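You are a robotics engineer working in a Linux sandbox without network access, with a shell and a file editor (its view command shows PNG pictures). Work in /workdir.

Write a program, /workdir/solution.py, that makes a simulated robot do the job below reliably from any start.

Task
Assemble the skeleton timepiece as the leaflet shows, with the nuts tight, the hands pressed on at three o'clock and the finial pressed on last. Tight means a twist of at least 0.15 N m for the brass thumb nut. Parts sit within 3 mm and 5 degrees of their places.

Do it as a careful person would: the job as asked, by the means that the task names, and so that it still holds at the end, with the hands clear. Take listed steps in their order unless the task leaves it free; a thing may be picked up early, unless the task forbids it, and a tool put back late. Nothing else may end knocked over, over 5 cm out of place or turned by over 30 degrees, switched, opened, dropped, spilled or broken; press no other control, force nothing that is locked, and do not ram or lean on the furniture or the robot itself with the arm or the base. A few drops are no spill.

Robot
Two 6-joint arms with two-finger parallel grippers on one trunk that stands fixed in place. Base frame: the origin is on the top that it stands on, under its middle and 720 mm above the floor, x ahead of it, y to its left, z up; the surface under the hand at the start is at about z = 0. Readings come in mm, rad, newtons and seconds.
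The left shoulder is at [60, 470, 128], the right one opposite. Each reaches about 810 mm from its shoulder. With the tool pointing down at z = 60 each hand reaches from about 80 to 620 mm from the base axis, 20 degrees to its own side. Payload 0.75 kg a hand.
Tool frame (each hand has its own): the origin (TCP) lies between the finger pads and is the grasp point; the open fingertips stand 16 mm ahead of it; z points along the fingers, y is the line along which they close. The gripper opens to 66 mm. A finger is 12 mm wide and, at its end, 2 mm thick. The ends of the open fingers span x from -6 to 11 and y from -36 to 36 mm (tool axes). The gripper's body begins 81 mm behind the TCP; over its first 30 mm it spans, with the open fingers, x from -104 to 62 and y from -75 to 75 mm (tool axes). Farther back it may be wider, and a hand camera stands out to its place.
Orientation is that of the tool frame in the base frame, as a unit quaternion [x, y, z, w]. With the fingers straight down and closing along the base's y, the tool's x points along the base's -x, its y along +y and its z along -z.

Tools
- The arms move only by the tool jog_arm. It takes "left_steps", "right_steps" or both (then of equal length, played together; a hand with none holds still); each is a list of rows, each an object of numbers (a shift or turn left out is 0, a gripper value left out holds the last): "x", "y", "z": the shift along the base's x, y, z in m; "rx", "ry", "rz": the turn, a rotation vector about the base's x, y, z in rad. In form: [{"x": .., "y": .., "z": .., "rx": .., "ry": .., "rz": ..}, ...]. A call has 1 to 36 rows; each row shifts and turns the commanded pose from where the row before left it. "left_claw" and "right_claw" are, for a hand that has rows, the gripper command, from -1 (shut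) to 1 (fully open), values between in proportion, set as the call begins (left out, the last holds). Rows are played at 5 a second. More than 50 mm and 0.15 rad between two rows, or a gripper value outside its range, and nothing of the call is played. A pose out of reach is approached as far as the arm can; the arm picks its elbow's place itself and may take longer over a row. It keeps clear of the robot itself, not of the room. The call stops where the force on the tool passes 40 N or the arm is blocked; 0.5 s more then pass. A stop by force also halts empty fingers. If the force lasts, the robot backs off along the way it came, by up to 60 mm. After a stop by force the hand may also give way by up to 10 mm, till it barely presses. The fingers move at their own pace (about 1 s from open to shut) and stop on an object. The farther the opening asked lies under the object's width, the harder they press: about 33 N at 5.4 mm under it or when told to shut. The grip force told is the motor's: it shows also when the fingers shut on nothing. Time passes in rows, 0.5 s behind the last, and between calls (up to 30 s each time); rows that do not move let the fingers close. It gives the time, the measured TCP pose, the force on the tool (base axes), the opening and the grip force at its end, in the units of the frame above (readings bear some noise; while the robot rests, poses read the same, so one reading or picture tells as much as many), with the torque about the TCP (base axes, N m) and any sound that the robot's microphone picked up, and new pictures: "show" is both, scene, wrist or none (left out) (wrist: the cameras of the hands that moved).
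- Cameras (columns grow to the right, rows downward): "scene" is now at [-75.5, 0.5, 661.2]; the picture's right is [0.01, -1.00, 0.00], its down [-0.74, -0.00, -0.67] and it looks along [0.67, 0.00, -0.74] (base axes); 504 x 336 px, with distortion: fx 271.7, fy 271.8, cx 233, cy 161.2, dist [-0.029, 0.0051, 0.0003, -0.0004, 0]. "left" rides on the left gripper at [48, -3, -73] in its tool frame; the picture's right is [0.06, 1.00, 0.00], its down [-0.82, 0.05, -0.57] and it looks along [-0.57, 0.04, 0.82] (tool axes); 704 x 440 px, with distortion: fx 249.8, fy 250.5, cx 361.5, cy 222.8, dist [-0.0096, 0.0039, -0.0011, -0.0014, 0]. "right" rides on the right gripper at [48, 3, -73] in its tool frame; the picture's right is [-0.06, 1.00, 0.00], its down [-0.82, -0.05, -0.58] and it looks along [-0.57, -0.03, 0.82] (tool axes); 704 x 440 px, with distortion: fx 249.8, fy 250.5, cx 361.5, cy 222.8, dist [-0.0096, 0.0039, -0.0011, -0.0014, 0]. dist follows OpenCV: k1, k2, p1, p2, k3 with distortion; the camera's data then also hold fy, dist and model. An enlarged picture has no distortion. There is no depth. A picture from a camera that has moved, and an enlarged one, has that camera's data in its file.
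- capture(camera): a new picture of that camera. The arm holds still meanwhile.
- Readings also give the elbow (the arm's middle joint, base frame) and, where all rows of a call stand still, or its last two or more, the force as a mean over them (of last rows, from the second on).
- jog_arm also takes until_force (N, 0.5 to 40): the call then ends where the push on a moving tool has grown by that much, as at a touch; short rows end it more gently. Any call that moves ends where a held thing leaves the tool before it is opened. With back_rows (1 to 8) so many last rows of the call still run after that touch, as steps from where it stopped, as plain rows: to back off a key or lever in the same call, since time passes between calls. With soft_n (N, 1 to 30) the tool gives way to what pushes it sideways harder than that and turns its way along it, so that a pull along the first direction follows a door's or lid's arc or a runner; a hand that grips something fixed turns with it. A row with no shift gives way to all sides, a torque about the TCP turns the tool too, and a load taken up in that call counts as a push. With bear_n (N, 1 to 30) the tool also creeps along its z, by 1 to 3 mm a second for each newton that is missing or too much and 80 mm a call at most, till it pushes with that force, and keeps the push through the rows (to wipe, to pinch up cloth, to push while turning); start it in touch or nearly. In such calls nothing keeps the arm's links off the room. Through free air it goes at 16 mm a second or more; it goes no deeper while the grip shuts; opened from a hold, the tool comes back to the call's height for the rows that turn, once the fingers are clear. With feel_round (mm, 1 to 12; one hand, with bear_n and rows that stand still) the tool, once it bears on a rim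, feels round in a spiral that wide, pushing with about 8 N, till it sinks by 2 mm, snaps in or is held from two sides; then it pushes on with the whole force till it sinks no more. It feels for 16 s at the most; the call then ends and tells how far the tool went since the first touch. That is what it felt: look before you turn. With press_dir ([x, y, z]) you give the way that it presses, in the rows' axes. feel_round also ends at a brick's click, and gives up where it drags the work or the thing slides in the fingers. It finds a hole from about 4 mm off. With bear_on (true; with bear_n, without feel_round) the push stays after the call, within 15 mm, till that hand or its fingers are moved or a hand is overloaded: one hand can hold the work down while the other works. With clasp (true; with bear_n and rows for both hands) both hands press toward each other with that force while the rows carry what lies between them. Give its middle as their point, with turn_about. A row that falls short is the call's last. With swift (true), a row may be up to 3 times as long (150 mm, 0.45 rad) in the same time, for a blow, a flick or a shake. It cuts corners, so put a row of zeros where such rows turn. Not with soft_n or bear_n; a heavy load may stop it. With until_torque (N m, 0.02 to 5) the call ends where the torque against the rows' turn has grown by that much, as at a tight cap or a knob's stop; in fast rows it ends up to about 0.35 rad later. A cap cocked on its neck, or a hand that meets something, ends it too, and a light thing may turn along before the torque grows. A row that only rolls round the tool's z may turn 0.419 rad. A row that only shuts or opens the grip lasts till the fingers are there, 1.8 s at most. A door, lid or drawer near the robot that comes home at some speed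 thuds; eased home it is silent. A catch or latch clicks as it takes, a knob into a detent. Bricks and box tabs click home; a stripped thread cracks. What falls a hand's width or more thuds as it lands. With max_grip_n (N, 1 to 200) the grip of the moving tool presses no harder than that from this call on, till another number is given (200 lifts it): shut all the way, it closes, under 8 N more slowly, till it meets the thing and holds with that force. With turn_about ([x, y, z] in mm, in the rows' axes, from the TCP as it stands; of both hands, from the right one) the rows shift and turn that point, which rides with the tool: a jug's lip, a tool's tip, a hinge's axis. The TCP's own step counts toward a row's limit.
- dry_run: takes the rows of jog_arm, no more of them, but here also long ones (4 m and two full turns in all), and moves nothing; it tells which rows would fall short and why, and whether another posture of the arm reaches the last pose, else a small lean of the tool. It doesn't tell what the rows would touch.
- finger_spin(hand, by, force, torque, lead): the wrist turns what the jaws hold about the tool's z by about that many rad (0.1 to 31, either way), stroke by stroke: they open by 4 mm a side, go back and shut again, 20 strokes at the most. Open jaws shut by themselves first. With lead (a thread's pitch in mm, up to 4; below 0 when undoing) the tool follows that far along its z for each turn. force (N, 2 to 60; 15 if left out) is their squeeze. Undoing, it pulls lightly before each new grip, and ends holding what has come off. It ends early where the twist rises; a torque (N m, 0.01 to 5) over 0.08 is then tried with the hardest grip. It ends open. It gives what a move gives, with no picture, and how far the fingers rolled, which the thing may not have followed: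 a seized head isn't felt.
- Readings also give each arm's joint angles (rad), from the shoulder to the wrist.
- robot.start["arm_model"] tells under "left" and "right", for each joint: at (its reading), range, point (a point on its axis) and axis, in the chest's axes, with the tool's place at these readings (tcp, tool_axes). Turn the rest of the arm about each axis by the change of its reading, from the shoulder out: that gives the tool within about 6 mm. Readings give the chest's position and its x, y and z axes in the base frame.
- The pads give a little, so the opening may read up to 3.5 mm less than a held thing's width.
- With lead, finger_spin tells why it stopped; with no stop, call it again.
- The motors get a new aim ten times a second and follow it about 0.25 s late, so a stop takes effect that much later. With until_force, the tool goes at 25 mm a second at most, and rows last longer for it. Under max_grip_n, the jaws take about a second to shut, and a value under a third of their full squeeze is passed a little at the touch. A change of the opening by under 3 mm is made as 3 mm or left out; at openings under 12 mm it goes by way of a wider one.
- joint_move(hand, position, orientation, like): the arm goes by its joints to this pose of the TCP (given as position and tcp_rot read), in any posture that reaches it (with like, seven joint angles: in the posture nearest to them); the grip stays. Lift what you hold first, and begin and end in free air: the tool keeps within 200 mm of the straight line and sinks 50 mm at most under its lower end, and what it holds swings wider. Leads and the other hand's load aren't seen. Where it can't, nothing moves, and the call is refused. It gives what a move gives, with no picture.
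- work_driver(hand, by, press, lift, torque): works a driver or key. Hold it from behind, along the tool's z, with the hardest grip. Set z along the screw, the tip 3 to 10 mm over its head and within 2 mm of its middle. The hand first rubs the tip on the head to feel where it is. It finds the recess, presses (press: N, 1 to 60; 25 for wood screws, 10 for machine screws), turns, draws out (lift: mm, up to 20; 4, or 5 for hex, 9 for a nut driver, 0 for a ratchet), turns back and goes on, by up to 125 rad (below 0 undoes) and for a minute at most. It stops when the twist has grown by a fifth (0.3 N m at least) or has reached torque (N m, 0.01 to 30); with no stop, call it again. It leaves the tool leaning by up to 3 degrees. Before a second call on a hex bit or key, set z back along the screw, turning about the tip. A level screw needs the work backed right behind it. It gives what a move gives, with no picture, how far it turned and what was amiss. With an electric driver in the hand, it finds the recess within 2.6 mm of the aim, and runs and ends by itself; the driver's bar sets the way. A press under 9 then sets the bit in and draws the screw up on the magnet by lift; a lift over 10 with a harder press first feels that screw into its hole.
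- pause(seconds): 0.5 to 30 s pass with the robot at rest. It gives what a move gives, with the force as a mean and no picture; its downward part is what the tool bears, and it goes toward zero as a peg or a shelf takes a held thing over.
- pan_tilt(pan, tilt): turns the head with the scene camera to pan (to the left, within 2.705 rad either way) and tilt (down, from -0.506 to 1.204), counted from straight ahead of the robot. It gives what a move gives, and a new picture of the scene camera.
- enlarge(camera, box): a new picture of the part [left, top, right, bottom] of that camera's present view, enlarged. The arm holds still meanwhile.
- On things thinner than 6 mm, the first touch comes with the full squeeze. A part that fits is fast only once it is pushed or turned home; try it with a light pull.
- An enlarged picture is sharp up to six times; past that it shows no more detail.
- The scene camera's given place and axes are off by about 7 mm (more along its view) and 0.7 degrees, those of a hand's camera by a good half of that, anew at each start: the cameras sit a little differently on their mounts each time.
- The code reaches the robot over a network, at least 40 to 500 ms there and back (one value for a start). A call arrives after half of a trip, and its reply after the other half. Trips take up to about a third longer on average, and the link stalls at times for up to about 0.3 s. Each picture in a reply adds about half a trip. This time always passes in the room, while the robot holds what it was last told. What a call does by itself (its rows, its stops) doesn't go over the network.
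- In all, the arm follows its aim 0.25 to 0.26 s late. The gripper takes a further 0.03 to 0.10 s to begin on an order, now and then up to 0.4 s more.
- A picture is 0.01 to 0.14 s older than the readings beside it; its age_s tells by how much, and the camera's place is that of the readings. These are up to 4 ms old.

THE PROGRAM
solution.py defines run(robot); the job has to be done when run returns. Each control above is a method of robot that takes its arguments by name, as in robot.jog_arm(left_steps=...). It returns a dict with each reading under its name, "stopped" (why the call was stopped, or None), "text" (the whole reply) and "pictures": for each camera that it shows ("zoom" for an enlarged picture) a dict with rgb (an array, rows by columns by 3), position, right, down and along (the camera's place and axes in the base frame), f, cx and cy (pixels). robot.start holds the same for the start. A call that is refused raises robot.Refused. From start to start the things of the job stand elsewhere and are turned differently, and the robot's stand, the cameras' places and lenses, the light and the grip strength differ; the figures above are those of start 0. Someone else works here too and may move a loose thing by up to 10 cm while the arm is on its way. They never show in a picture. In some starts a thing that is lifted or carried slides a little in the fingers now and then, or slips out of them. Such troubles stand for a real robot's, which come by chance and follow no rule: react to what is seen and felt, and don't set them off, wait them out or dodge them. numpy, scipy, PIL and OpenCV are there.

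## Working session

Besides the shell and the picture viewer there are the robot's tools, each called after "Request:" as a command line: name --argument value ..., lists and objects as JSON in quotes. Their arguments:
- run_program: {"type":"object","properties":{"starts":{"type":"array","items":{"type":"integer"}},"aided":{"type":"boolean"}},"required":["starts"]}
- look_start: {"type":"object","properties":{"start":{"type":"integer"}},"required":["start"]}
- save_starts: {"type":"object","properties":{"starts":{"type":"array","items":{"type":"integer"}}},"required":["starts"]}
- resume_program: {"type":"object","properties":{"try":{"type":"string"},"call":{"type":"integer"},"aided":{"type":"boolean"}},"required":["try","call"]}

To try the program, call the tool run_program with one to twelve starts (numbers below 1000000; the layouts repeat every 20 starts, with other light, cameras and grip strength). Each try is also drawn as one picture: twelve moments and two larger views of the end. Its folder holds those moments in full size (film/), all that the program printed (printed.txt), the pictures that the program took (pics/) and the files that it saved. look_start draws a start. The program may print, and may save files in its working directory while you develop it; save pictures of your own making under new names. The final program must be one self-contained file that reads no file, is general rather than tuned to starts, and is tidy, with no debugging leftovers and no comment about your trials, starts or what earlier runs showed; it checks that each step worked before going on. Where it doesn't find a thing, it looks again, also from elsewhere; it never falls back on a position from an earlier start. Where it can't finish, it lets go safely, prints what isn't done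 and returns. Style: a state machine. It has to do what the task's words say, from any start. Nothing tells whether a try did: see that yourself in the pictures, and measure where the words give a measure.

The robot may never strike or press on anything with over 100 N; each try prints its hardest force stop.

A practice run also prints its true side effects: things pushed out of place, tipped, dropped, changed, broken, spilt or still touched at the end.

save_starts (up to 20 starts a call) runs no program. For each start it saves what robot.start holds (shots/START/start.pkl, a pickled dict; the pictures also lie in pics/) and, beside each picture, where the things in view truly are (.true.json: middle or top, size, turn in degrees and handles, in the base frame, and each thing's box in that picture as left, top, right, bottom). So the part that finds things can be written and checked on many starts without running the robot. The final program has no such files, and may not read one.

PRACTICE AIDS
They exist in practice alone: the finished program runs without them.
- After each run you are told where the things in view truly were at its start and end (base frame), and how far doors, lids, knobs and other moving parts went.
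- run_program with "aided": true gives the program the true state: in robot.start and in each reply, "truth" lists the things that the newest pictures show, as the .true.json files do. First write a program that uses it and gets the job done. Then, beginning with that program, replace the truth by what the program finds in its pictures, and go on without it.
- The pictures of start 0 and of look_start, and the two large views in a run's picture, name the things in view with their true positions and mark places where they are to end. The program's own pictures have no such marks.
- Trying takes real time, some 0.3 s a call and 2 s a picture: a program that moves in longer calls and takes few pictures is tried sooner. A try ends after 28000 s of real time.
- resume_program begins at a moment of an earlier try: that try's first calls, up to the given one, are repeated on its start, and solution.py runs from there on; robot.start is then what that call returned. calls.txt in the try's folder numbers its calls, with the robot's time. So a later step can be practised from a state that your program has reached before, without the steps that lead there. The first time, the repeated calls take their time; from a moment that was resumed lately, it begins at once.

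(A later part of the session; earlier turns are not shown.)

```bash
cd /workdir && cat src/k_handle.py
```

```text
# ----------------------------------------------------------- handling a part

SEATED = 2.2


def surroundings(T, kind, margin):
    """Points round a part, for an enlarged picture to take in."""
    return (apply(T, kind.corners)[:, None] + margin * np.vstack([np.eye(3), -np.eye(3)])).reshape(-1, 3)


class Handling:
    """One arm carrying out one planned move of a part."""

    def __init__(self, scout, move):
        self.scout, self.scene = scout, scout.scene
        self.arm, self.part, self.kind, self.hold, self.goal = move.arm, move.part, move.part.kind, move.hold, move.goal
        self.part.T = self.part.T @ move.flip
        self.grip = self.planned_grip = move.grip
        self.final = move.final
        self.genuine = self.holding = self.on_post = self.engaged = self.tight = self.arm.snapped = False
        self.origin, self.plate = None, self.scene.plate

    def aloft(self, T, height=CARRY_HEIGHT):
        """A pose of the tool, raised till neither it nor the part could meet anything."""
        lowest = min(apply(T @ inv(self.grip), self.kind.corners)[:, 2].min(), apply(T, TIP)[2])
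        return raised(T, max(height - lowest, 0))

    # Taking up

    def find_part(self, reach):
        """Finds the lying part anew, from where the hand is."""
        part = self.part
        picture = self.arm.picture(surroundings(part.T, self.kind, reach + 4))
        flat = abs(part.T[2, 2]) > 0.999
        fit = refine(picture, self.kind, part.T, self.scene.screens(part.middle, 60, part), reach, 0.01 if flat else 0.06, reach / 2, 0.7)
        trace('find', fit.support, fit.T[:3, 3], fit.T[:3, 3] - part.T[:3, 3], np.degrees(angle(fit.T[:3, 2], EZ))); mark((self.kind, fit.T))  #dev
        if fit.support < 0.45 * self.kind.plainness:
            return False
        part.T = turn_dial(picture, self.kind, fit.T)
        return True

    def backed(self, T, lift):
        """A pose of the tool, so many mm higher. From a tipped wheel it backs out along the fingers, to clear the disc."""
        return T @ pose(EZ * lift / min(T[2, 2], -0.45)) if self.kind.sprawling and abs(self.part.T[2, 2]) < 0.94 else raised(T, lift)

    def reach_for(self, grip=None):
        """Brings the open fingers round the part, as planned or for another grip."""
        arm, part = self.arm, self.part
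        self.grip = self.planned_grip if grip is None else grip
        tip = apply(part.T @ self.grip, TIP)[2]
        lift = apply(part.T, self.kind.corners)[:, 2].max() + 8 - tip
        self.scout.travel(arm, self.aloft(self.backed(part.T @ self.grip, lift)), self.hold.opening)
        for higher, reach in (max(80 - tip, 40) - lift, 14), (0, 4):
            arm.glide(raised(self.backed(part.T @ self.grip, lift), higher))
            if not self.find_part(reach):
                raise Mishap("it is not where it was")
        self.genuine = True
        for lift, tolerance in (lift - 3, 1.5), (2, 1.5), (0, 1.1):
            self.home_in(lift, tolerance)

    def home_in(self, lift, tolerance):
        """Steers the pads to so many mm above their place on the part."""
        arm, T = self.arm, self.backed(self.part.T @ self.grip, lift)
        for gain in (1, 0.7, 0.6, 0.6, 0):
            miss = apply(arm.tool(), PAD) - apply(T, PAD)
            aside = np.hypot(*miss[:2])
            trace('  reach', lift, gain, miss, arm.load()) if gain < 0.65 else 0  #dev
            if aside < tolerance and abs(miss[2]) < max(tolerance, 1.1 + lift / 2):
                return
            if miss[2] > 3 and (gain == 0 and lift < 3 or arm.load() > 10):
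                raise Mishap("the fingers were stopped on their way down")
            if 0 < gain < 1 and aside < tolerance + 0.5 and abs(miss[2]) > 2:
                arm.sink(miss[2], PAD)
            elif gain:
                arm.steer(T, PAD, 0.4 + lift / 6, gain)

    def shut(self, max_grip_n=200):
        arm = self.arm
        held = inv(arm.tool()) @ self.part.T
        arm.set_fingers(0, max_grip_n=max_grip_n)
        trace('shut', arm.opening, self.hold.width, (inv(self.part.T @ self.grip) @ arm.tool())[:3, 3], arm.force)  #dev
        if not self.hold.least < arm.opening < self.hold.width + 2.5:
            self.genuine = False
            raise Mishap("the fingers did not close on the part")
        self.grip = inv(pose(-EY * apply(held @ self.grip, PAD)[1]) @ held)
        self.holding = True

    def lift(self):
        arm, self.origin = self.arm, (self.part.T, self.arm.tool())
        arm.follow(arm.line(arm.tool(), raised(arm.tool(), 30), 12) + arm.line(raised(arm.tool(), 30), self.aloft(arm.tool())))
        self.look_at_held()
        self.check_grip()

    def look_at_held(self):
        self.see_held(self.arm.picture(surroundings(self.arm.tool() @ inv(self.grip), self.kind, 10)))

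    def see_held(self, picture, screens=()):
        """Finds how the part sits in the fingers. Unless it is plainly as it was, it is sought more widely."""
        tool = self.arm.tool()
        T, pad = tool @ inv(self.grip), apply(tool, PAD)
        axis, closing, away = T[:3, 2], tool[:3, 1], unit(pad - picture.eye)
        axes, rolls, fits = square_up(np.c_[cross(closing, axis), closing, axis]), self.kind in (ANCHOR, HOUR, MINUTE), []
        for spread in (1, 3):
            prior = stiffness([0.03, 0.05 * spread, 0.04 * spread ** rolls], [1.5 * spread, 1, 1.5 * spread], axes)
            steps = np.arange(-spread, spread + 1)
            guesses = [moved(T, np.r_[0.06 * i * closing + 0.09 * k * axis, 1.8 * j * away], pad)
                       for i, j, k in product(steps, steps, steps if rolls else [0]) if abs(i) + abs(j) + abs(k) <= 2 * spread]
            fit = seek_edges(picture, self.kind.solids, guesses, apply(self.grip, PAD), prior, 2 * spread, screens, 2 * spread, T)
            fits.append((fit.support - 0.04 * spread, fit))
            if fit.support > 0.72 * self.kind.plainness:
                break
        fit = max(fits, key=lambda item: item[0])[1]
        change = inv(tool) @ fit.T @ inv(T) @ tool  #dev
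        trace('held', fit.support, 'pad', apply(change, PAD) - PAD, 'turn', np.degrees(rotvec(change)), 'opening', self.arm.opening) if fit.support < 0.7 or np.abs(apply(change, PAD) - PAD).max() > 0.5 or np.abs(rotvec(change)).max() > 0.02 else 0; mark((self.kind, fit.T))  #dev
        if fit.support < 0.44 * self.kind.plainness or self.arm.opening < self.hold.least:
            raise Mishap("the part is not seen in the fingers")
        self.part.T = turn_dial(picture, self.kind, fit.T)
        self.grip = inv(self.part.T) @ tool

    def awkwardness(self, goal):
        """How much harder it is to put the part at a goal as it is held now than as it was meant to be held."""
        poses = goal @ np.array([self.grip, self.planned_grip])
        now, planned = pose_costs(self.arm, self.scene, poses, self.hold.width, 15, self.part)
        return now - planned

    def check_grip(self):
        now, planned = self.grip, self.planned_grip
        slid = angle(now[2, :3], planned[2, :3]) > rad(8) or np.linalg.norm(apply(now, PAD) - apply(planned, PAD)) > 5
        trace('slid', np.degrees(angle(now[2, :3], planned[2, :3])), apply(now, PAD) - apply(planned, PAD), self.awkwardness(self.goal)) if slid else 0  #dev
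        if slid and self.awkwardness(self.goal) > 20:
            raise Mishap("the part has slid too far in the fingers")

    # Putting on a post

    def over(self, step, gap):
        """The tool's pose that holds the part's mouth so far above the post's tip."""
        return pose(self.bias) @ self.goal @ pose(EZ * (step.travel + gap)) @ self.grip

    def see_plate(self, picture):
        before = self.plate.T
        if not self.plate.update(picture, [(self.kind.solids, self.part.T)]):
            raise Mishap("the plate is not where it was")
        self.goal = self.plate.T @ inv(before) @ self.goal

    def sight(self, step, span=50):
        """Sees plate and part in one picture, and notes where the part's mouth is from the post's tip."""
        arm = self.arm
        self.part.T = arm.tool() @ inv(self.grip)
        posts = apply(self.plate.T, [step.tip, self.plate.tip])
        picture = arm.picture(np.vstack([posts[0] + ring(span, -25, 8), posts[1] + ring(20, 0, 8),
                                         apply(self.part.T, np.vstack([step.mouth + ring(30, 15, 8), self.kind.corners]))]))
        self.see_held(picture, [(self.plate.shape, self.plate.T)])
        self.see_plate(picture)
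        self.offset = apply(inv(self.plate.T), apply(self.part.T, step.mouth) - self.bias) - step.tip
        trace('offset', self.offset, 'tilt', np.degrees(rotvec(inv(self.goal) @ self.part.T)), arm.force)  #dev

    def track(self, step):
        """Begins to follow the plate, from where the scene has it."""
        self.goal = self.scene.plate.T @ inv(self.plate.T) @ self.goal
        self.plate, self.bias = Tracker(self.arm, self.scene.assembly(), self.scene.plate.T, step.tip), np.zeros(3)

    def align(self, step):
        arm = self.arm
        self.track(step)
        self.scout.travel(arm, self.aloft(self.over(step, 25)))
        arm.glide(self.over(step, 22))
        self.sight(step, 200)
        arm.glide(self.over(step, 7), 8)
        self.sight(step)

    def hover(self, step, mouths, aside):
        """Brings the mouth into line with the post, a little above it."""
        for tolerance, gain in zip((0.5, 0.6, 0.7, 0.8, 1, 1.2, 1.5), (1, 0.7, 0.6, 0.6, 0.6, 0.6, 0.6)):
            tolerance = max(tolerance, np.linalg.norm(aside) / 3.5)
            if not 1.5 < self.offset[2] < 11:
                self.arm.sink(self.offset[2] - 6, PAD)
            elif np.hypot(*(self.offset - aside)[:2]) > tolerance:
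                self.arm.steer(pose(aside) @ self.over(step, np.clip(self.offset[2], 4, 8)), mouths, 2.5, gain)
            else:
                return
            self.sight(step)

    def tap(self, step, mouths, aside):
        self.check_grip()
        self.hover(step, mouths, aside)
        self.arm.sink(self.offset[2] + max(9, step.bite + 5), PAD)
        self.sight(step)

    def back_off(self, step, trust):
        """Lifts the part off the post's tip. Where it was stopped tells how deep in the picture the tip truly is."""
        ray = apply(self.plate.T, step.tip) - self.arm.camera()[:3, 3]
        if abs(self.offset[2]) < 3.5:
            self.bias = self.bias + trust * self.offset[2] * ray / ray[2]
        trace('blocked; bias', self.bias)  #dev
        self.arm.sink(-17, PAD, True)
        self.sight(step)

    def engage(self, step, mouths):
        """Taps the part onto the tip of a post. One that goes on only a little way first feels how high the tip is."""
        if step.bite < 3:
            self.tap(step, mouths, 4.3 * self.arm.tool()[:3, 1] * [1, 1, 0])
            self.back_off(step, 1)
        for aside in np.vstack([np.zeros((3, 3)), ring(1.3, 0, 4)]):
            self.tap(step, mouths, aside)
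            if self.offset[2] > -step.bite:
                trace('stir')  #dev
                self.arm.stir()
                self.sight(step)
            if self.offset[2] < -step.bite:
                return
            self.back_off(step, 0.7 * (step.bite > 3))
        raise Mishap("the part did not go on its post")

    def slide_down(self, step, gap):
        arm = self.arm
        arm.follow(arm.line(arm.tool(arm.due), self.over(step, gap), 6), touching=True)
        self.sight(step)

    def insert(self, step):
        """Gets the part onto its post. The bridge goes onto the tall pin first, then onto the farther stud."""
        mouths, self.on_post = [apply(inv(self.grip), step.mouth)], True
        self.engage(step, mouths)
        if self.kind is BRIDGE:
            self.slide_down(BRIDGE_END, 6)
            if angle(self.part.T[:3, 2], EZ) > rad(6):
                raise Mishap("the bridge hangs on the tall pin")
            self.engage(BRIDGE_END, mouths + [apply(inv(self.grip), BRIDGE_END.mouth)])
        self.engaged = self.kind is not BRIDGE

    def seat(self, step):
        """Slides the part down to its seat. Where it hangs on the way, it is worked round till it drops."""
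        if self.kind.keyed and self.kind is not BRIDGE and self.offset[2] + step.travel > 9:
            self.slide_down(step, 8 - step.travel)
            self.point(step)
        self.slide_down(step, (1.5 if step.fixing == "PRESS" else 0.5) - step.travel)
        self.point(step)
        for radius in (0, 1.5, 2.5, 3.5):
            gap = self.offset[2] + step.travel
            if gap < 3:
                break
            self.arm.sink(min(gap, 3), PAD, True)
            if radius:
                self.arm.wiggle(radius)
            self.sight(step)

    def misturn(self, step):
        """How far the held part is turned on its post and, if it is to be pressed on, cocked; zero where that is slight."""
        pressed, keyed = step.fixing == "PRESS", self.kind.keyed and self.kind is not BRIDGE
        error = rotvec(self.arm.tool() @ inv(self.grip) @ inv(self.goal)) * [pressed, pressed, keyed]
        return error * (np.abs(error) > rad([4.5, 4.5, 1.2]))

    def point(self, step):
        """Turns the held part on its post till it is straight. A clock hand is looked at closely for that."""
        arm = self.arm
        for _ in range(4):
            if self.kind in (HOUR, MINUTE):
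                self.grip = turn(-EZ * rotvec(inv(self.part.T) @ self.see_seated(step).T)[2]) @ self.grip
            if arm.snapped or not self.misturn(step).any():
                return
            T = moved(arm.tool(arm.due), np.r_[-0.85 * self.misturn(step), 0, 0, 0], apply(self.goal, step.mouth))
            arm.follow([arm.joints(arm.reachable(T))] * 2, touching=True)
            self.sight(step)

    def bear_down(self, step, point):
        """Presses harder each time, till the part snaps home, the fingers slide or the arm can do no more.

        The finial cocks easily, so it is worked round under the load.
        """
        arm = self.arm
        top = apply(arm.tool(), point)[2]
        with suppress(Mishap):
            for _ in range(12):
                if arm.snapped or apply(arm.tool(), point)[2] < top - 6 or arm.load() > 22:
                    return
                arm.push(5 if arm.load() < 2 else 3, point)
                trace('  push', _, 'sunk', top - apply(arm.tool(), point)[2], 'load', arm.load(), arm.force, _tr(_NAMES[self.kind.name]))  #dev
                if self.kind is FINIAL and arm.load() > 6 and not arm.snapped:
                    arm.stir(0.6, 0)
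                    trace('  stirred', 'sunk', top - apply(arm.tool(), point)[2], 'load', arm.load(), arm.force, _tr(_NAMES[self.kind.name]))  #dev
                if self.holding and not arm.snapped and (self.misturn(step).any() or apply(arm.tool(), point)[2] < top - 4):
                    self.sight(step)
                    self.point(step)

    def press(self, step):
        self.seat(step)
        self.bear_down(step, apply(inv(self.grip), step.mouth))

    def tamp(self, step):
        """Presses on top of the free part with the fingertips, which straddle the pin if that stands out."""
        arm = self.arm
        self.withdraw()
        leans = rad([0, 10, 20, 30])
        grips = np.array([pose(EZ * (self.kind.height + 3), tool_axes(0, lean)) @ pose(-TIP - EX * min(20 * lean, 4)) for lean in leans])
        grips = (SPINS[:, None] @ grips).reshape(-1, 4, 4)
        costs = pose_costs(arm, self.scene, self.goal @ grips, self.hold.opening, 40, self.part) + 20 * np.tile(leans, len(SPINS))
        costs += 4 * np.linalg.norm(grips[:, :3, 0] - self.planned_grip[:3, 0], axis=1)
        self.reach_for(grips[costs.argmin()])
        corner = apply(inv(self.grip), EZ * (self.kind.height + 3))
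        arm.set_fingers(0 if self.kind is FINIAL else 4.8)
        arm.sink(apply(inv(self.part.T) @ arm.tool(), corner)[2] - self.kind.height + 1, corner)
        trace('tamp', np.degrees(angle(self.grip[:3, 2], -EZ)), apply(inv(self.part.T) @ arm.tool(), corner), _tr(_NAMES[self.kind.name]))  #dev
        self.bear_down(step, corner)
        arm.relax()
        arm.sink(-8, corner)
        arm.set_fingers(self.hold.opening)

    def let_go(self):
        arm = self.arm
        with suppress(Mishap):
            arm.relax()
        arm.set_fingers(min(OPEN, self.hold.width + 8), max_grip_n=200)
        self.holding = False
        arm.glide(self.backed(arm.tool(), 25), 12)

    def see_seated(self, step):
        """Finds how high the part sits on its post and which way it points; gives its fit."""
        picture = self.arm.picture(surroundings(self.goal, self.kind, 25))
        self.part.T = self.part.T if self.holding else self.goal
        self.see_plate(picture)
        post, keyed = apply(self.plate.T, step.tip), self.kind in (ANCHOR, HOUR, MINUTE)
        guesses = [moved(self.goal, np.r_[EZ * yaw, EZ * height], post)
                   for height in np.arange(-2, 15, 2) for yaw in np.arange(-3 * keyed, 3 * keyed + 1) * 0.09]
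        prior, screens = stiffness([0.02, 0.02, 0.1], [1, 1, 3]), [(self.plate.shape, self.plate.T)]
        fit = seek_edges(picture, self.kind.solids, guesses, self.kind.centre, prior, 1.5, screens, 4)
        if keyed:
            guesses = [fit.T @ turn(EZ * yaw) for yaw in np.arange(-4, 5) * 0.035]
            fit = max((fit_edges([picture], self.kind.solids, T, self.kind.centre, prior, (3, 2, 2), screens) for T in guesses),
                      key=lambda fit: fit.support)
        fit.T = turn_dial(picture, self.kind, fit.T)
        trace('check', fit.support, (inv(self.goal) @ fit.T)[:3, 3], np.degrees(rotvec(inv(self.goal) @ fit.T)), _tr(_NAMES.get(self.kind.name, self.kind.name), self.goal[:3, 3])); mark((self.kind, fit.T))  #dev
        return fit

    def inspect(self, step, near):
        """How far the free part is above its seat, and how far it points aside.

        It is seen from where the hand is, if that is near, else from the side.
        """
        looks = []
        for bearing in [None] * (near and self.kind is not BRIDGE) + [0, 0.7 * self.arm.sign]:
            if bearing is not None:
                self.withdraw()
                self.scout.view(self.arm, apply(self.goal, self.kind.centre), 215, bearing, rad(30), rad(20))
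            fit = self.see_seated(step)
            error, support = inv(self.goal) @ fit.T, fit.support / self.kind.plainness
            gap, askew = error[2, 3], abs(rotvec(error)[2]) * self.kind.keyed
            doubtful = gap > SEATED or askew > rad(4)
            looks.append((support - 0.15 * doubtful, fit.T, gap, askew))
            if support > 0.5 and (not doubtful or bearing is not None):
                break
        merit, self.part.T, gap, askew = max(looks, key=lambda look: look[0])
        if merit < 0.33:
            self.on_post = False
            raise Mishap("the part is not seen on its post")
        return gap, askew

    def plate_has_strayed(self):
        posts = [[*post, STUD_TOP] for post in STUDS]
        return np.linalg.norm(apply(self.plate.T, posts) - apply(self.scene.plate.T, posts), axis=1).max() > 6

    # Putting on the bench

    def lay_down(self):
        arm = self.arm
        self.scout.travel(arm, self.aloft(self.goal @ self.grip))
        arm.glide(raised(self.goal @ self.grip, 25))
        with suppress(Mishap):
            self.look_at_held()
        arm.steer(raised(self.goal @ self.grip, 8), PAD)
        with suppress(Mishap):
            arm.steer(raised(self.goal @ self.grip, -2), PAD)
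        self.part.T = self.goal
        self.let_go()

    def put_back(self):
        """Sets the part down where it was taken: as it lay or, if it has slid too far for that, with the hand as it was."""
        self.withdraw()
        with suppress(Mishap):
            self.look_at_held()
        self.goal, tool = self.origin
        if self.awkwardness(self.goal) > 20:
            ground, lowest = (apply(T, self.kind.corners)[:, 2].min() for T in (self.goal, tool @ inv(self.grip)))
            self.goal = raised(tool @ inv(self.grip), max(ground - lowest, 0))
        self.lay_down()

    def withdraw(self):
        """Lifts the hand straight up, clear of everything."""
        arm = self.arm
        for height in (CARRY_HEIGHT, CARRY_HEIGHT - 15, CARRY_HEIGHT - 30):
            T = self.aloft(arm.tool(), height) if self.holding else raised(arm.tool(), max(height - apply(arm.tool(), TIP)[2], 0))
            if arm.leeway(T) > 0:
                break
        arm.glide(T)
```

```bash
cd /workdir && cat src/z_job.py
```

```text
# --------------------------------------------------------------------- job

MAX_MISHAPS, MAX_SEARCHES, MAX_RELAYS, MAX_REGRIPS = 8, 5, 8, 4


class State(Enum):
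    CALIBRATE = auto()
    SURVEY = auto()
    CHOOSE = auto()
    LOCATE = auto()
    SEARCH = auto()
    PICK = auto()
    RELAY = auto()
    PUT_BACK = auto()
    LEAVE = auto()
    ALIGN = auto()
    INSERT = auto()
    SEAT = auto()
    SCREW = auto()
    PRESS = auto()
    TAMP = auto()
    CHECK = auto()
    REGRIP = auto()
    RECOVER = auto()
    FINISH = auto()
    DONE = auto()


class Job:
    """The state machine. The method of each state does its work and gives the next state."""

    def __init__(self, robot):
        self.scout = Scout(robot)
        self.scene = self.scout.scene
        self.done = self.mishaps = self.searches = self.relays = self.regrips = 0
        self.handling, self.plate_in_doubt, self.faults = None, False, []

    def run(self, state=State.CALIBRATE):
        while state is not State.DONE:
            try:
                state = getattr(self, state.name.lower())()
            except Mishap as mishap:
                print(f"step {self.done + 1}, {state.name.lower()}: {mishap}")
                if self.done >= FRAGILE: return  #dev
                self.mishaps += 1
                self.plate_in_doubt |= state in (State.ALIGN, State.INSERT, State.SEAT, State.SCREW, State.PRESS, State.TAMP, State.CHECK)
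                if self.mishaps > MAX_MISHAPS + 3:
                    state = State.FINISH
                elif state not in (State.CALIBRATE, State.SURVEY):
                    state = State.RECOVER

    @property
    def step(self):
        return LEAFLET[self.done]

    def calibrate(self):
        for arm in self.scout.arms:
            self.scout.rest(arm)
        for arm in self.scout.arms:
            self.scout.calibrate(arm)
        return State.SURVEY

    def survey(self):
        self.scout.survey()
        trace('missing', [kind.name for kind in self.scout.missing(KINDS + [BRIDGE])], len(self.scene.parts))  #dev
        return State.CHOOSE

    def choose(self):
        if self.done == STOP: return State.DONE  #dev
        if self.done == len(LEAFLET) or self.mishaps > MAX_MISHAPS or self.relays > MAX_RELAYS:
            return State.FINISH
        if self.plate_in_doubt:
            return State.LOCATE
        if self.handling:
            return State.CHECK
        parts = [part for part in self.scene.parts if part.kind is self.step.kind and not part.mounted]
        if not parts:
            return State.SEARCH
        move = cheapest(plan_move(self.scout.arms, self.scene, part, self.step, self.relays) for part in parts)
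        if move.cost >= NEVER:
            self.scout.lose(move.part, move.part.middle, False)
            raise Mishap("found no way to take it")
        trace('==', self.step.kind.name, move.arm.side, 'final' if move.final else 'relay', 'cost', move.cost, 'pitch', round(np.degrees(move.hold.pitch)), 'h', apply(move.hold.T, PAD)[2], 'from', move.part.middle, round(np.degrees(angle(move.part.T[:3, 2], EZ))), 'to', move.goal[:3, 3], round(np.degrees(angle(move.goal[:3, 2], EZ))))  #dev
        self.handling = Handling(self.scout, move)
        return State.PICK

    def locate(self):
        self.scout.locate_plate()
        self.plate_in_doubt = False
        return State.CHOOSE

    def search(self):
        if self.searches > MAX_SEARCHES:
            return State.FINISH
        if not self.scout.search(self.step.kind, self.searches):
            self.searches += 1
        return State.CHOOSE

    def pick(self):
        handling = self.handling
        self.scene.tried_grips.append(handling.part.T @ handling.grip)
        handling.reach_for()
        handling.shut()
        handling.lift()
        return State.ALIGN if handling.final else State.RELAY

    def relay(self):
        self.handling.lay_down()
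        return State.LEAVE

    def put_back(self):
        self.handling.put_back()
        return State.LEAVE

    def leave(self):
        """Leaves a part that was laid down. Unless it stands upright, it may have rolled, and is sought anew."""
        handling, part = self.handling, self.handling.part
        handling.withdraw()
        if part.T[2, 2] < 0.99:
            self.scout.lose(part, part.middle, True)
        self.handling, self.relays = None, self.relays + 1
        return State.CHOOSE

    def align(self):
        self.handling.align(self.step)
        return State.INSERT

    def insert(self):
        self.handling.insert(self.step)
        return State[self.step.fixing]

    def seat(self):
        self.handling.seat(self.step)
        return State.CHECK

    def screw(self):
        if self.handling.holding:
            self.handling.let_go()
        self.handling.withdraw()
        if not isinstance(self.handling, Screwing):
            self.handling = Screwing(self.scout, self.handling.part, self.step)
        self.handling.tighten()
        return State.CHECK

    def press(self):
        self.handling.press(self.step)
        return State.CHECK

    def tamp(self):
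        self.handling.tamp(self.step)
        return State.CHECK

    def check(self):
        """Lets go and looks. A part that is not as it should be is worked on again, unless it is fast."""
        handling, near, name = self.handling, self.handling.holding, self.step.kind.name
        if near:
            handling.let_go()
        else:
            handling.track(self.step)
        gap, askew = handling.inspect(self.step, near)
        fixed = {"SEAT": True, "SCREW": handling.tight, "PRESS": handling.arm.snapped}[self.step.fixing]
        if self.step.fixing != "SEAT" and fixed:
            self.faults += [f"the {name} is fast, but sits badly"] * bool(askew > rad(8) or gap > 3.5)
        elif gap > SEATED or askew > rad(3) or not fixed:
            self.regrips += 1
            if self.regrips <= MAX_REGRIPS:
                tampable = self.step.fixing == "PRESS" and gap < 5 and askew < rad(2.5)
                return State.TAMP if tampable and self.regrips % 2 else State.REGRIP
            if gap > 3:
                return State.FINISH
            self.faults.append(f"the {name} may be loose or point aside")
        handling.part.T, handling.part.mounted = self.scene.plate.T @ inv(handling.plate.T) @ handling.goal, True
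        self.plate_in_doubt = handling.plate_has_strayed()
        self.done += 1
        self.mishaps = self.searches = self.relays = self.regrips = 0
        self.handling, self.scene.tried_grips = None, []
        handling.withdraw()
        return State.CHOOSE

    def regrip(self):
        """Takes hold again of a part that sits badly on its post."""
        if self.step.kind is not NUT:
            self.handling.withdraw()
            self.handling.reach_for()
            self.handling.shut()
            self.handling.sight(self.step)
        return State[self.step.fixing]

    def recover(self):
        """Frees the hand. A part that may be on its post stays there, one that is merely held is put back, any other is sought anew."""
        handling = self.handling
        if handling:
            arm = handling.arm
            place = apply(arm.tool(), TIP) if handling.holding else handling.part.middle
            handling.holding &= arm.opening > handling.hold.least
            if handling.holding and not handling.engaged:
                handling.on_post = False
                return State.PUT_BACK
            if handling.holding:
                handling.let_go()
            else:
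                arm.set_fingers(handling.hold.opening)
                arm.glide(handling.backed(arm.tool(), 25))
            handling.withdraw()
            if not handling.on_post:
                self.scout.lose(handling.part, place, handling.genuine)
                self.handling = None
        return State.CHOOSE

    def finish(self):
        for arm in self.scout.arms:
            with suppress(Mishap):
                arm.set_fingers(OPEN)
                arm.glide(raised(arm.tool(), max(CARRY_HEIGHT - apply(arm.tool(), TIP)[2], 0)))
            with suppress(Mishap):
                self.scout.rest(arm)
        if self.faults or self.done < len(LEAFLET):
            print("not done:", ", ".join(self.faults + [step.kind.name for step in LEAFLET[self.done:]]))
        return State.DONE


def run(robot):
    Job(robot).run()
```

```bash
cd /workdir && cat src/f_arm.py src/l_fasten.py
```

```text
# -------------------------------------------------------------------- arms

class Mishap(Exception):
    """A step went wrong in a way that can be tried again."""


JOINTS = [0, 1, 3, 4, 5, 6]
JERKS = np.array([1.5, 3, 5, 1, 1, 1.5]) / 1000
STIFFNESS = np.array([43, 265, 227, 10.4, 37, 10.4])
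OPEN = 66
TIP = np.array([2.5, 0, 16])
HULL = np.array([TIP] + [(x, y, -81) for x in (-104, 62) for y in (-75, 0, 75)] + [(0, 0, -140), (0, 0, -200)])
HULL_ROOM = np.array([20] + [0] * 6 + [40, 40])


def tool_axes(bearing, lean):
    """The fingers point down, leaning out along a bearing; the camera is on the side behind that bearing."""
    return rot(EZ * bearing) @ rot(EY * (np.pi - lean))


def finger_section(back, opening, side):
    """The four corners of a finger, so far back from its tip (tool frame)."""
    near, far = 7.4 + 0.2 * back + 0.9 * max(back - 52, 0), -2.4 - 0.35 * back
    inner, outer = opening / 2 + 0.1 * back, opening / 2 + 1.6 + 0.46 * back
    return np.array([[x, side * y, TIP[2] - back] for x in (near, far) for y in (inner, outer)])


def finger_edges(opening):
    lines = []
    for side in (-1, 1):
        tip, back = finger_section(0, opening, side), finger_section(30, opening, side)
        for A, B, n in (tip[1], back[1], 16), (tip[2], back[2], 14), (tip[0], tip[2], 10):
            lines.append((A + 0.06 * (B - A), A + 0.94 * (B - A), n))
    return [Lines(lines)]


class Arm:
    """One arm: its kinematics, its joints' friction, its gripper and its camera.

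    Joint angles are those that the motors read; poses are true ones, as far as `errors`
    (six joint offsets, a small turn of the camera and a small shift of the hand) is known.
    """

    def __init__(self, robot, side):
        self.robot, self.side = robot, side
        start, model = robot.start, robot.start["arm_model"][side]
        points = np.array(model["point"])[JOINTS]
        upper = points[2] - points[1]
        self.shoulder = points[1] + start["chest position"]
        self.links = np.linalg.norm([upper, points[4] - points[2], model["tcp"] - points[4]], axis=1)
        self.sign = np.sign(model["axis"][0][2])
        self.knee = np.arctan2(cross(model["axis"][1], EZ) @ upper, upper[2]) - model["at"][1]
        self.range = np.array(model["range"])[JOINTS]
        self.range[2, 0], self.range[3], self.range[4, 0] = self.knee + 0.25, (-1.9, 1.9), 0.2
        self.errors, self.snapped = np.zeros(12), False
        self.note(start)
        self.lose_aim()
        self.friction = np.array([6, 13, 9, 2, 2.5, 4.5]) / 1000
        self.told_mount = inv(self.forward(self.q)) @ self.told_camera(start["pictures"][side])
        self.mount = self.told_mount
        self.wide = Picture(start["pictures"][side], self.camera())
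        self.mat = np.array([85.0, 120.0, 150.0])

    # Kinematics

    def forward(self, q):
        waist = rot(EZ * self.sign * q[0])
        upper, fore = waist @ rot(EY * (q[1] + self.knee)), waist @ rot(EY * (q[1] + q[2]))
        hand = fore @ rot(EZ * self.sign * q[3]) @ rot(EY * q[4]) @ rot(EZ * self.sign * q[5])
        return pose(self.shoulder + np.c_[upper[:, 2], fore[:, 2], hand[:, 2]] @ self.links, hand)

    def inverse(self, T):
        """Joint angles for a pose or an array of poses; out of reach, the arm is stretched."""
        R, (a, b, c) = T[..., :3, :3], self.links
        x, y, z = np.moveaxis(T[..., :3, 3] - c * R[..., 2] - self.shoulder, -1, 0)
        waist = np.arctan2(y, x)
        bend = np.arccos(np.clip((x * x + y * y + z * z - a * a - b * b) / (2 * a * b), -1, 1))
        upper = np.arctan2(np.hypot(x, y), z) - np.arctan2(b * np.sin(bend), a + b * np.cos(bend))
        M = Rotation.from_euler("ZY", np.stack([waist, upper + bend], -1)).inv().as_matrix() @ R
        return np.stack([self.sign * waist, upper - self.knee, bend + self.knee,
                         self.sign * np.arctan2(M[..., 1, 2], M[..., 0, 2]), np.arccos(np.clip(M[..., 2, 2], -1, 1)),
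                         self.sign * np.arctan2(M[..., 2, 1], -M[..., 2, 0])], -1)

    def joints(self, T):
        return self.inverse(T @ pose(-self.errors[9:])) - self.errors[:6]

    def leeway(self, T):
        """How far the joints are from their limits at a pose (negative: out of reach)."""
        q = self.joints(T)
        return np.minimum(q - self.range[:, 0], self.range[:, 1] - q).min(-1)

    def crowding(self, T):
        """By how many mm the hand comes too near the robot's trunk or the arm's own foot, at a pose or an array of poses."""
        X = placed(T, HULL)
        trunk, foot = np.hypot(X[..., 0], X[..., 1]) - HULL_ROOM, np.linalg.norm(X - self.shoulder * [1, 1, 0], axis=-1)
        return np.maximum(np.maximum(95 - trunk, 160 - foot).max(-1), 0)

    def reachable(self, T):
        """The pose itself or, if that is out of reach, the nearest one with the hand leaning about its fingertips."""
        if self.leeway(T) > 0:
            return T
        tip = apply(T, TIP)
        across = unit(cross(EZ, tip - self.shoulder))
        poses = np.array([moved(T, np.r_[across * lean, 0, 0, 0], tip) for lean in sorted(np.arange(-0.7, 0.7, 0.02), key=abs)])
        able = self.leeway(poses) > 0
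        if not able.any():
            raise Mishap("the way is out of reach")
        return poses[able.argmax()]

    def tool(self, q=None):
        return self.forward((self.q if q is None else q) + self.errors[:6]) @ pose(self.errors[9:])

    def camera(self, errors=None):
        errors = self.errors if errors is None else errors
        return self.forward(self.q + errors[:6]) @ moved(self.mount, errors[6:], TIP)

    def bearing(self, point):
        return heading(point - self.shoulder)

    # Moving

    def ask(self, control, **arguments):
        try:
            reply = getattr(self.robot, control)(**arguments)
        except self.robot.Refused as refusal:
            raise Mishap(f"{control} was refused: {refusal}") from refusal
        self.snapped |= "snap" in (reply.get("heard") or "")
        return reply

    def note(self, reply):
        side = self.side
        self.q = self.inverse(pose(reply[side + "_position"], Rotation.from_quat(reply[side + "_tcp_rot"]).as_matrix()))
        self.opening = reply[side + "_grip_width"]
        self.force, self.torque = np.array(reply[side + "_wrist_force"]), np.array(reply[side + "_torque"])
        self.stopped, self.text = reply["stopped"], reply["text"]

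    def command(self, aims, opening=None, **options):
        """Sends the motors' aim through these joint angles."""
        rows, before = [], self.forward(self.aim)
        for aim in aims:
            after = self.forward(aim)
            step = np.r_[(after[:3, 3] - before[:3, 3]) / 1000, rotvec(after[:3, :3] @ before[:3, :3].T)]
            n = int(max(np.linalg.norm(step[:3]) / 0.049, np.linalg.norm(step[3:]) / 0.149) / (3 if options.get("swift") else 1)) + 1
            rows += [dict(zip(("x", "y", "z", "rx", "ry", "rz"), map(float, step / n)))] * n
            before = after
        if opening is not None:
            options[self.side + "_claw"] = float(np.clip(2 * opening / OPEN - 1, -1, 1))
        self.aim = aims[-1]
        for first in range(0, len(rows), 36):
            self.note(self.ask("jog_arm", **{self.side + "_steps": rows[first:first + 36]}, **options))
            if self.stopped or "out of reach" in self.text:
                self.lose_aim()
                raise Mishap(self.stopped or "the arm fell short of its way")

    def lose_aim(self):
        """After the robot has moved its aim by itself, takes it to be where the arm is."""
        self.aim, self.due, self.sure, self.way = self.q.copy(), self.q.copy(), False, np.zeros(6)

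    def fix_aim(self):
        """In free air, sets the motors' aim to a known pose."""
        T = self.forward(self.aim)
        self.note(self.ask("joint_move", hand=self.side, position=T[:3, 3].tolist(), like=np.insert(self.aim, 2, 0).tolist(),
                           orientation=Rotation.from_matrix(T[:3, :3]).as_quat().tolist()))
        self.due, self.sure, self.way = self.q.copy(), True, np.zeros(6)

    def play(self, q):
        """How far each joint trails its aim; the shoulder's friction grows with its load."""
        wrist = self.forward(q) @ pose(-self.links[2] * EZ)
        return self.friction * [1, 0.42 + np.hypot(*(wrist[:3, 3] - self.shoulder)[:2]) / 900, 1, 1, 1, 1]

    def follow(self, path, opening=None, touching=False, **options):
        """Moves the joints through a path. A joint that turns back is first led across its friction.

        A joint that stays still is relieved of its strain, so that it doesn't creep.
        The path begins where the joints are or, when `touching` something, where they would be without it.
        """
        aims, aim, q = [], self.aim, self.due if touching else self.q
        moving = np.abs(path - q).max(0) > 1e-9
        for goal in path:
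            step = goal - q
            step[(np.abs(step) < 0.0007) & (step * self.way <= 0)] = 0
            way = moving * np.where(step == 0, self.way, np.sign(step))
            aim, q, self.way = aim + step + (way - self.way) * self.play(goal), q + step, way
            aims.append(aim)
        self.due = q
        self.command(aims, opening, **options)

    def line(self, start, end, pace=45):
        """Joint angles along a straight move, `pace` mm or less to a row."""
        shift, twist = end[:3, 3] - start[:3, 3], rotvec(end[:3, :3] @ start[:3, :3].T)
        n = int(max(np.linalg.norm(shift) / pace, np.linalg.norm(twist) / 0.13)) + 1
        poses = [pose(start[:3, 3] + s * shift, rot(s * twist) @ start[:3, :3]) for s in np.arange(1, n + 1) / n]
        return [self.joints(self.reachable(T)) for T in poses]

    def arc(self, start, end):
        """Joint angles along an even move of all joints."""
        coarse = np.array([self.forward(q) for q in np.linspace(start, end, 9)])
        length = np.linalg.norm(np.diff(coarse[:, :3, 3], axis=0), axis=1).max() * 8
        twist = max(np.linalg.norm(rotvec(B[:3, :3] @ A[:3, :3].T)) for A, B in zip(coarse, coarse[1:])) * 8
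        return list(np.linspace(start, end, int(max(length / 46, twist / 0.14)) + 2)[1:])

    def travel(self, T, opening=None):
        """Swings the arm to a pose, never lower on the way than a straight line would be."""
        if np.abs(self.aim - self.q).max() > 0.06:
            trace('!! aim lost', self.aim - self.q)  #dev
            self.lose_aim()
        if not self.sure:
            self.fix_aim()
        path = self.arc(self.q, self.joints(self.reachable(T)))
        poses = np.array([self.tool(q) for q in path])
        poses[:, 2, 3] = np.maximum(poses[:, 2, 3], np.linspace(self.tool()[2, 3], T[2, 3], len(path) + 1)[1:])
        self.follow([high if leeway > 0 else q for q, high, leeway in zip(path, self.joints(poses), self.leeway(poses))], opening)

    def glide(self, T, pace=45, opening=None):
        self.follow(self.line(self.tool(), T, pace), opening)

    def steer(self, T, points, slack=1.0, gain=1.0):
        """A short move that brings some points of the tool to where pose T has them, in height within the slack.

        The big joints move in jerks, so they are left still where the others can make up for them.
        """
        def error(q):
            tool = self.tool(q)
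            miss = (apply(tool, points) - apply(T, points)) / [0.2, 0.2, slack]
            return np.r_[miss.ravel(), rotvec(tool @ inv(T)) / [0.005, 0.005, 0.012]]

        goal = self.joints(T)
        J = np.stack([error(goal + 1e-4 * e) / 1e-4 for e in np.eye(6)], 1)
        risk, plans = ((J * JERKS) ** 2).sum(0), []
        for still in product((False, True), repeat=6):
            still, miss = np.array(still), self.q - goal
            miss[~still] = np.linalg.lstsq(J[:, ~still], -J[:, still] @ miss[still], rcond=None)[0]
            plans.append((((J @ miss) ** 2).sum() + risk[~still].sum(), goal + miss))
        self.inch(self.q, self.q + gain * (min(plans, key=lambda plan: plan[0])[1] - self.q))

    def sink(self, depth, point, touching=False):
        """Lowers a point of the tool by the shoulder alone, which keeps it closely in line."""
        start, shoulder = self.due if touching else self.q, np.eye(6)[1]
        rate = (apply(self.tool(start), point) - apply(self.tool(start + 1e-4 * shoulder), point))[2] / 1e-4
        self.inch(start, start + shoulder * depth / rate, touching)

    def inch(self, start, end, touching=False):
        rows = int(np.linalg.norm((self.tool(start) - self.tool(end))[:3, 3]) / 5) + 2
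        self.follow(list(np.linspace(start, end, rows)[1:]) + [end], touching=touching)

    def stir(self, size=1.0, harder=0.005):
        """Circles the fingertips in a widening spiral, pressing down a little harder."""
        s = np.linspace(0, 1, 19)[1:]
        radius, phase = size * (0.35 + 0.65 * s), 6 * np.pi * s
        shifts = np.c_[0 * s, harder * s, 0 * s, 0.022 * radius * np.sin(phase), 0.014 * radius * np.cos(phase), 0 * s]
        rest = shifts[-1] * np.eye(6)[1]
        self.due = self.due + rest
        self.command(list(self.aim + shifts) + [self.aim + rest])

    def wiggle(self, radius):
        """Works the whole hand round a small level circle."""
        shifts = np.vstack([ring(radius, 0, 8), ring(radius, 0, 8)[:2], np.zeros((2, 3))])
        self.follow([self.joints(pose(shift) @ self.tool(self.due)) for shift in shifts], touching=True)

    def push(self, force, point):
        """Strains the joints so that a point of the tool presses straight down harder by so many newtons.

        It eases off at the end, so that nothing gives way between two calls, when no sound is told.
        """
        rates = np.array([apply(self.tool(self.q + 1e-4 * e) - self.tool(), point)[2] for e in np.eye(6)]) / 1e-4
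        strain = -rates / 1000 / STIFFNESS
        self.due = self.due + force * strain
        self.command([self.aim + (force + extra) * strain for extra in (0, 3, 3, 3, 3, 3, 0)])

    def load(self):
        """How hard the tool bears down. The elbow's friction shows as a force that is mostly level, and is taken out."""
        return self.force[2] - 0.3 * self.force[:2] @ unit((self.tool()[:3, 3] - self.shoulder)[:2])

    def relax(self):
        """Takes the strain out of the joints, so that the hand stays put when it lets go."""
        self.follow([self.q, self.q], touching=True)

    def set_fingers(self, opening, **options):
        self.command([self.aim], opening, **options)

    def gauge_friction(self):
        """Rocks all joints to and fro, and takes their friction from how far they trail."""
        here, lags = self.aim, []
        for way in (1, -1, 1, -1):
            self.command([here - way * 0.035] * 2 + [here - way * 0.02, here - way * 0.01, here, here])
            lags.append(way * (here - self.q))
        found = np.clip(np.mean(lags, axis=0) * self.friction / self.play(here), 0.001, 0.025)
        self.friction = self.friction + [0.75, 0.75, 0.35, 0.5, 0.3, 0.6] * (found - self.friction)
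        self.way = -np.ones(6)
        trace('friction', self.friction * 1000)  #dev

    # Seeing

    @staticmethod
    def told_camera(data):
        return pose(data["position"], square_up(np.c_[data["right"], data["down"], data["along"]]))

    def picture(self, X=None, masked=True):
        """A new picture: the whole view, or an enlargement that takes in the points X."""
        if X is None:
            data = self.ask("capture", camera=self.side)["pictures"][self.side]
        else:
            data = self.ask("enlarge", camera=self.side, box=self.box(X))["pictures"]["zoom"]
        self.q = self.inverse(self.told_camera(data) @ inv(self.told_mount))
        picture = Picture(data, self.camera())
        if masked:
            self.mask_fingers(picture)
        if X is None:
            mat = mat_colour(picture)
            self.mat = self.mat if mat is None else mat
        return picture

    def box(self, X):
        self.wide.camera, size = self.camera(), self.wide.size
        uv = np.clip(self.wide.project(X), 0, size)
        span = np.ceil(size * np.clip((np.ptp(uv, axis=0) / size).max(), 1 / 6, 1)).astype(int)
        corner = np.clip((uv.min(0) + uv.max(0) - span) / 2, 0, size - span).astype(int)
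        return [int(v) for v in np.r_[corner, corner + span]]

    def mask_fingers(self, picture):
        for side in (-1, 1):
            for backs in (-0.6, 50), (50, 72):
                sections = np.vstack([finger_section(back, self.opening - 0.8, side) for back in backs])
                sections += [[0.7, 0, 0], [0.7, 1.2 * side, 0], [-0.7, 0, 0], [-0.7, 1.2 * side, 0]] * 2
                picture.block(apply(self.tool(), sections))

    def find_mount(self):
        """Finds where the camera truly sits, from the fingertips' outline at two openings."""
        views = []
        for opening in (24, OPEN):
            self.set_fingers(opening)
            span = TIP + [[x, y, 0] for x in (-28, 22) for y in (-self.opening / 2 - 22, self.opening / 2 + 22)]
            views.append((self.picture(apply(self.tool(), span), masked=False), self.opening))
        tool, prior = self.tool(), stiffness(0.001, 8)
        toward = unit(apply(tool, TIP) - self.camera()[:3, 3])
        guesses = [pose(toward * depth) @ tool for depth in np.arange(-12, 12.1, 1.5)]
        fits = [seek_edges(picture, finger_edges(opening), guesses, TIP, prior, 12) for picture, opening in views]
        if min(fit.support for fit in fits) < 0.5:
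            raise Mishap("the fingertips were not made out")
        weights = [fit.information[3:, 3:] for fit in fits]
        tip = np.linalg.solve(sum(weights), sum(w @ fit.pivot for w, fit in zip(weights, fits)))
        self.mount = pose(TIP - apply(inv(tool), tip)) @ self.mount

    def viewpoint(self, point, distance, bearing, lean, slant):
        """The tool's pose from which the camera sees a point at a slant to the fingers."""
        R = tool_axes(bearing, lean)
        return pose(point - R @ (self.mount[:3, 3] + distance * rot(-slant * EY) @ EZ), R)


# ------------------------------------------------------- screwing, pressing

THREAD_PITCH, FREE_TURNS = 1.0, 5.8
RESISTING, TIGHT = 0.12, 0.2


def plan_strokes(arms, scene, part, seat):
    """The move with the longest strokes on a nut, and the spins of one stroke (clockwise)."""
    best = (-NEVER,)
    for arm, pitch in product(arms, rad([0, 10, 20, 30, 40])):
        hold = Hold(NUT, NUT.bands[0], pitch, 9)
        poses = seat @ SPINS @ hold.T
        able = (pose_costs(arm, scene, poses, hold.opening, 40, part) < 12) & (arm.leeway(poses) > 0.17)
        able &= np.abs(arm.joints(poses)[:, 5]) < 2.6
        for first in np.flatnonzero(able):
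            spins = (first - np.arange(len(SPINS))) % len(SPINS)
            spins = spins[:able[spins].argmin()]
            best = max(best, (len(spins) - 9 * pitch, arm, hold, SPINS[spins]), key=lambda plan: plan[0])
    if best[0] < 0:
        raise Mishap("found no way to turn it")
    _, arm, hold, spins = best
    trace('strokes', arm.side, np.degrees(hold.pitch), len(spins))  #dev
    return Move(0, arm, part, hold, np.eye(4), spins[0] @ hold.T, seat), spins


class Screwing(Handling):
    """Runs a nut that stands on its stud down, stroke by stroke, and tightens it."""

    def __init__(self, scout, part, step):
        seat = scout.scene.plate.T @ step.seat
        part.T = raised(seat, np.clip(part.T[2, 3] - seat[2, 3], 0, 7))
        move, self.spins = plan_strokes(scout.arms, scout.scene, part, seat)
        super().__init__(scout, move)
        self.on_post = self.engaged = True
        self.friction, self.turns, self.wrings, self.heights = 0.1, 0, 0, []
        self.track(step)

    def twist(self):
        """The torque in the wrist's last joint, with its friction (N m, clockwise)."""
        return -self.arm.torque @ self.arm.tool()[:3, 2]

    def stroke(self, spins, height):
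        """Joint angles along a stroke, with the nut's foot at this height."""
        path = self.arm.joints(pose([*self.part.T[:2, 3], height], self.goal[:3, :3]) @ spins @ self.hold.T)
        return list(path[(len(path) - 1) % 2::2] if self.hold.pitch == 0 else path)

    def take_hold(self, spin, max_grip_n, tolerance):
        self.grip = spin @ self.hold.T
        self.home_in(0, tolerance)
        self.shut(max_grip_n)

    def run_down(self, turns):
        """A brisk stroke with a light grip, of so many turns at most."""
        spins = self.spins[:int(turns * len(SPINS)) + 1]
        self.take_hold(spins[0], 8, 2)
        self.turns += (len(spins) - 1) / len(SPINS)
        self.arm.follow(self.stroke(spins, self.part.T[2, 3] - 2), touching=True, swift=True)
        trace('stroke', self.heights[-1] - self.goal[2, 3], 'turns', self.turns, 'twist', self.twist(), self.arm.opening, _tr('brass thumb nut', self.goal[:3, 3]))  #dev

    def wring(self):
        """A stroke in steps with a firm grip, in small ones where the nut resists; tells whether it withstands enough.

        The fingers hold best on the knurl's flats, so each such stroke begins at another spin.
        """
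        arm, first, wary = self.arm, (0, 2, 1, 3)[self.wrings % 4], self.wrings > 0
        self.take_hold(self.spins[first], 26, 1.1)
        self.wrings += 1
        room, twists = 2 * np.pi * (len(self.spins) - 1 - first) / len(SPINS), [0, 0]
        while room > 0.1 and sum(twist > RESISTING for twist in twists) < 7:
            step = 0.015 if twists[-1] > RESISTING else 0.03 if wary and len(twists) < 5 else 0.19
            T = moved(arm.tool(arm.due), np.r_[-EZ * step, 0, 0, 0], self.part.middle)
            arm.follow([arm.joints(T)] * 2, touching=True)
            room -= step
            twists.append((self.twist() - self.friction) / np.cos(self.hold.pitch))
            trace('  wring', twists[-1], 'step', step, arm.force, arm.opening, _tr('brass thumb nut', self.goal[:3, 3]))  #dev
            if arm.opening < self.hold.least + 1.5:
                break
            if min(twists[-3:]) > RESISTING and np.mean(twists[-3:]) > TIGHT:
                return True
        return False

    def turn_back(self):
        """Opens the fingers and takes them back to where a stroke begins; that shows the wrist's friction, too."""
        arm = self.arm
        with suppress(Mishap):
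            arm.set_fingers(self.hold.opening)
        self.holding = False
        back = self.stroke(self.spins, max(self.part.T[2, 3] - 0.5, self.goal[2, 3] - 2))[::-1]
        back = back[np.abs(np.array(back)[:, 5] - arm.q[5]).argmin():]
        arm.follow(back, swift=True)
        if len(back) > 2:
            self.friction += 0.3 * (np.clip(-self.twist(), 0.05, 0.2) - self.friction)

    def tighten(self):
        """The turns so far are counted, and checked against how far the nut has sunk."""
        self.reach_for()
        for _ in range(14 * len(SPINS) // len(self.spins)):
            if not self.find_part(4):
                raise Mishap("the nut is not seen on its stud")
            self.heights.append(self.part.T[2, 3])
            left = FREE_TURNS - min(self.turns, (max(self.heights[:2]) - self.heights[-1]) / THREAD_PITCH + 1)
            with suppress(Mishap):
                if left > 0.2 and not self.wrings:
                    self.run_down(left)
                elif self.wring():
                    self.tight = True
                    return
            self.turn_back()
        raise Mishap("it did not get tight")
```

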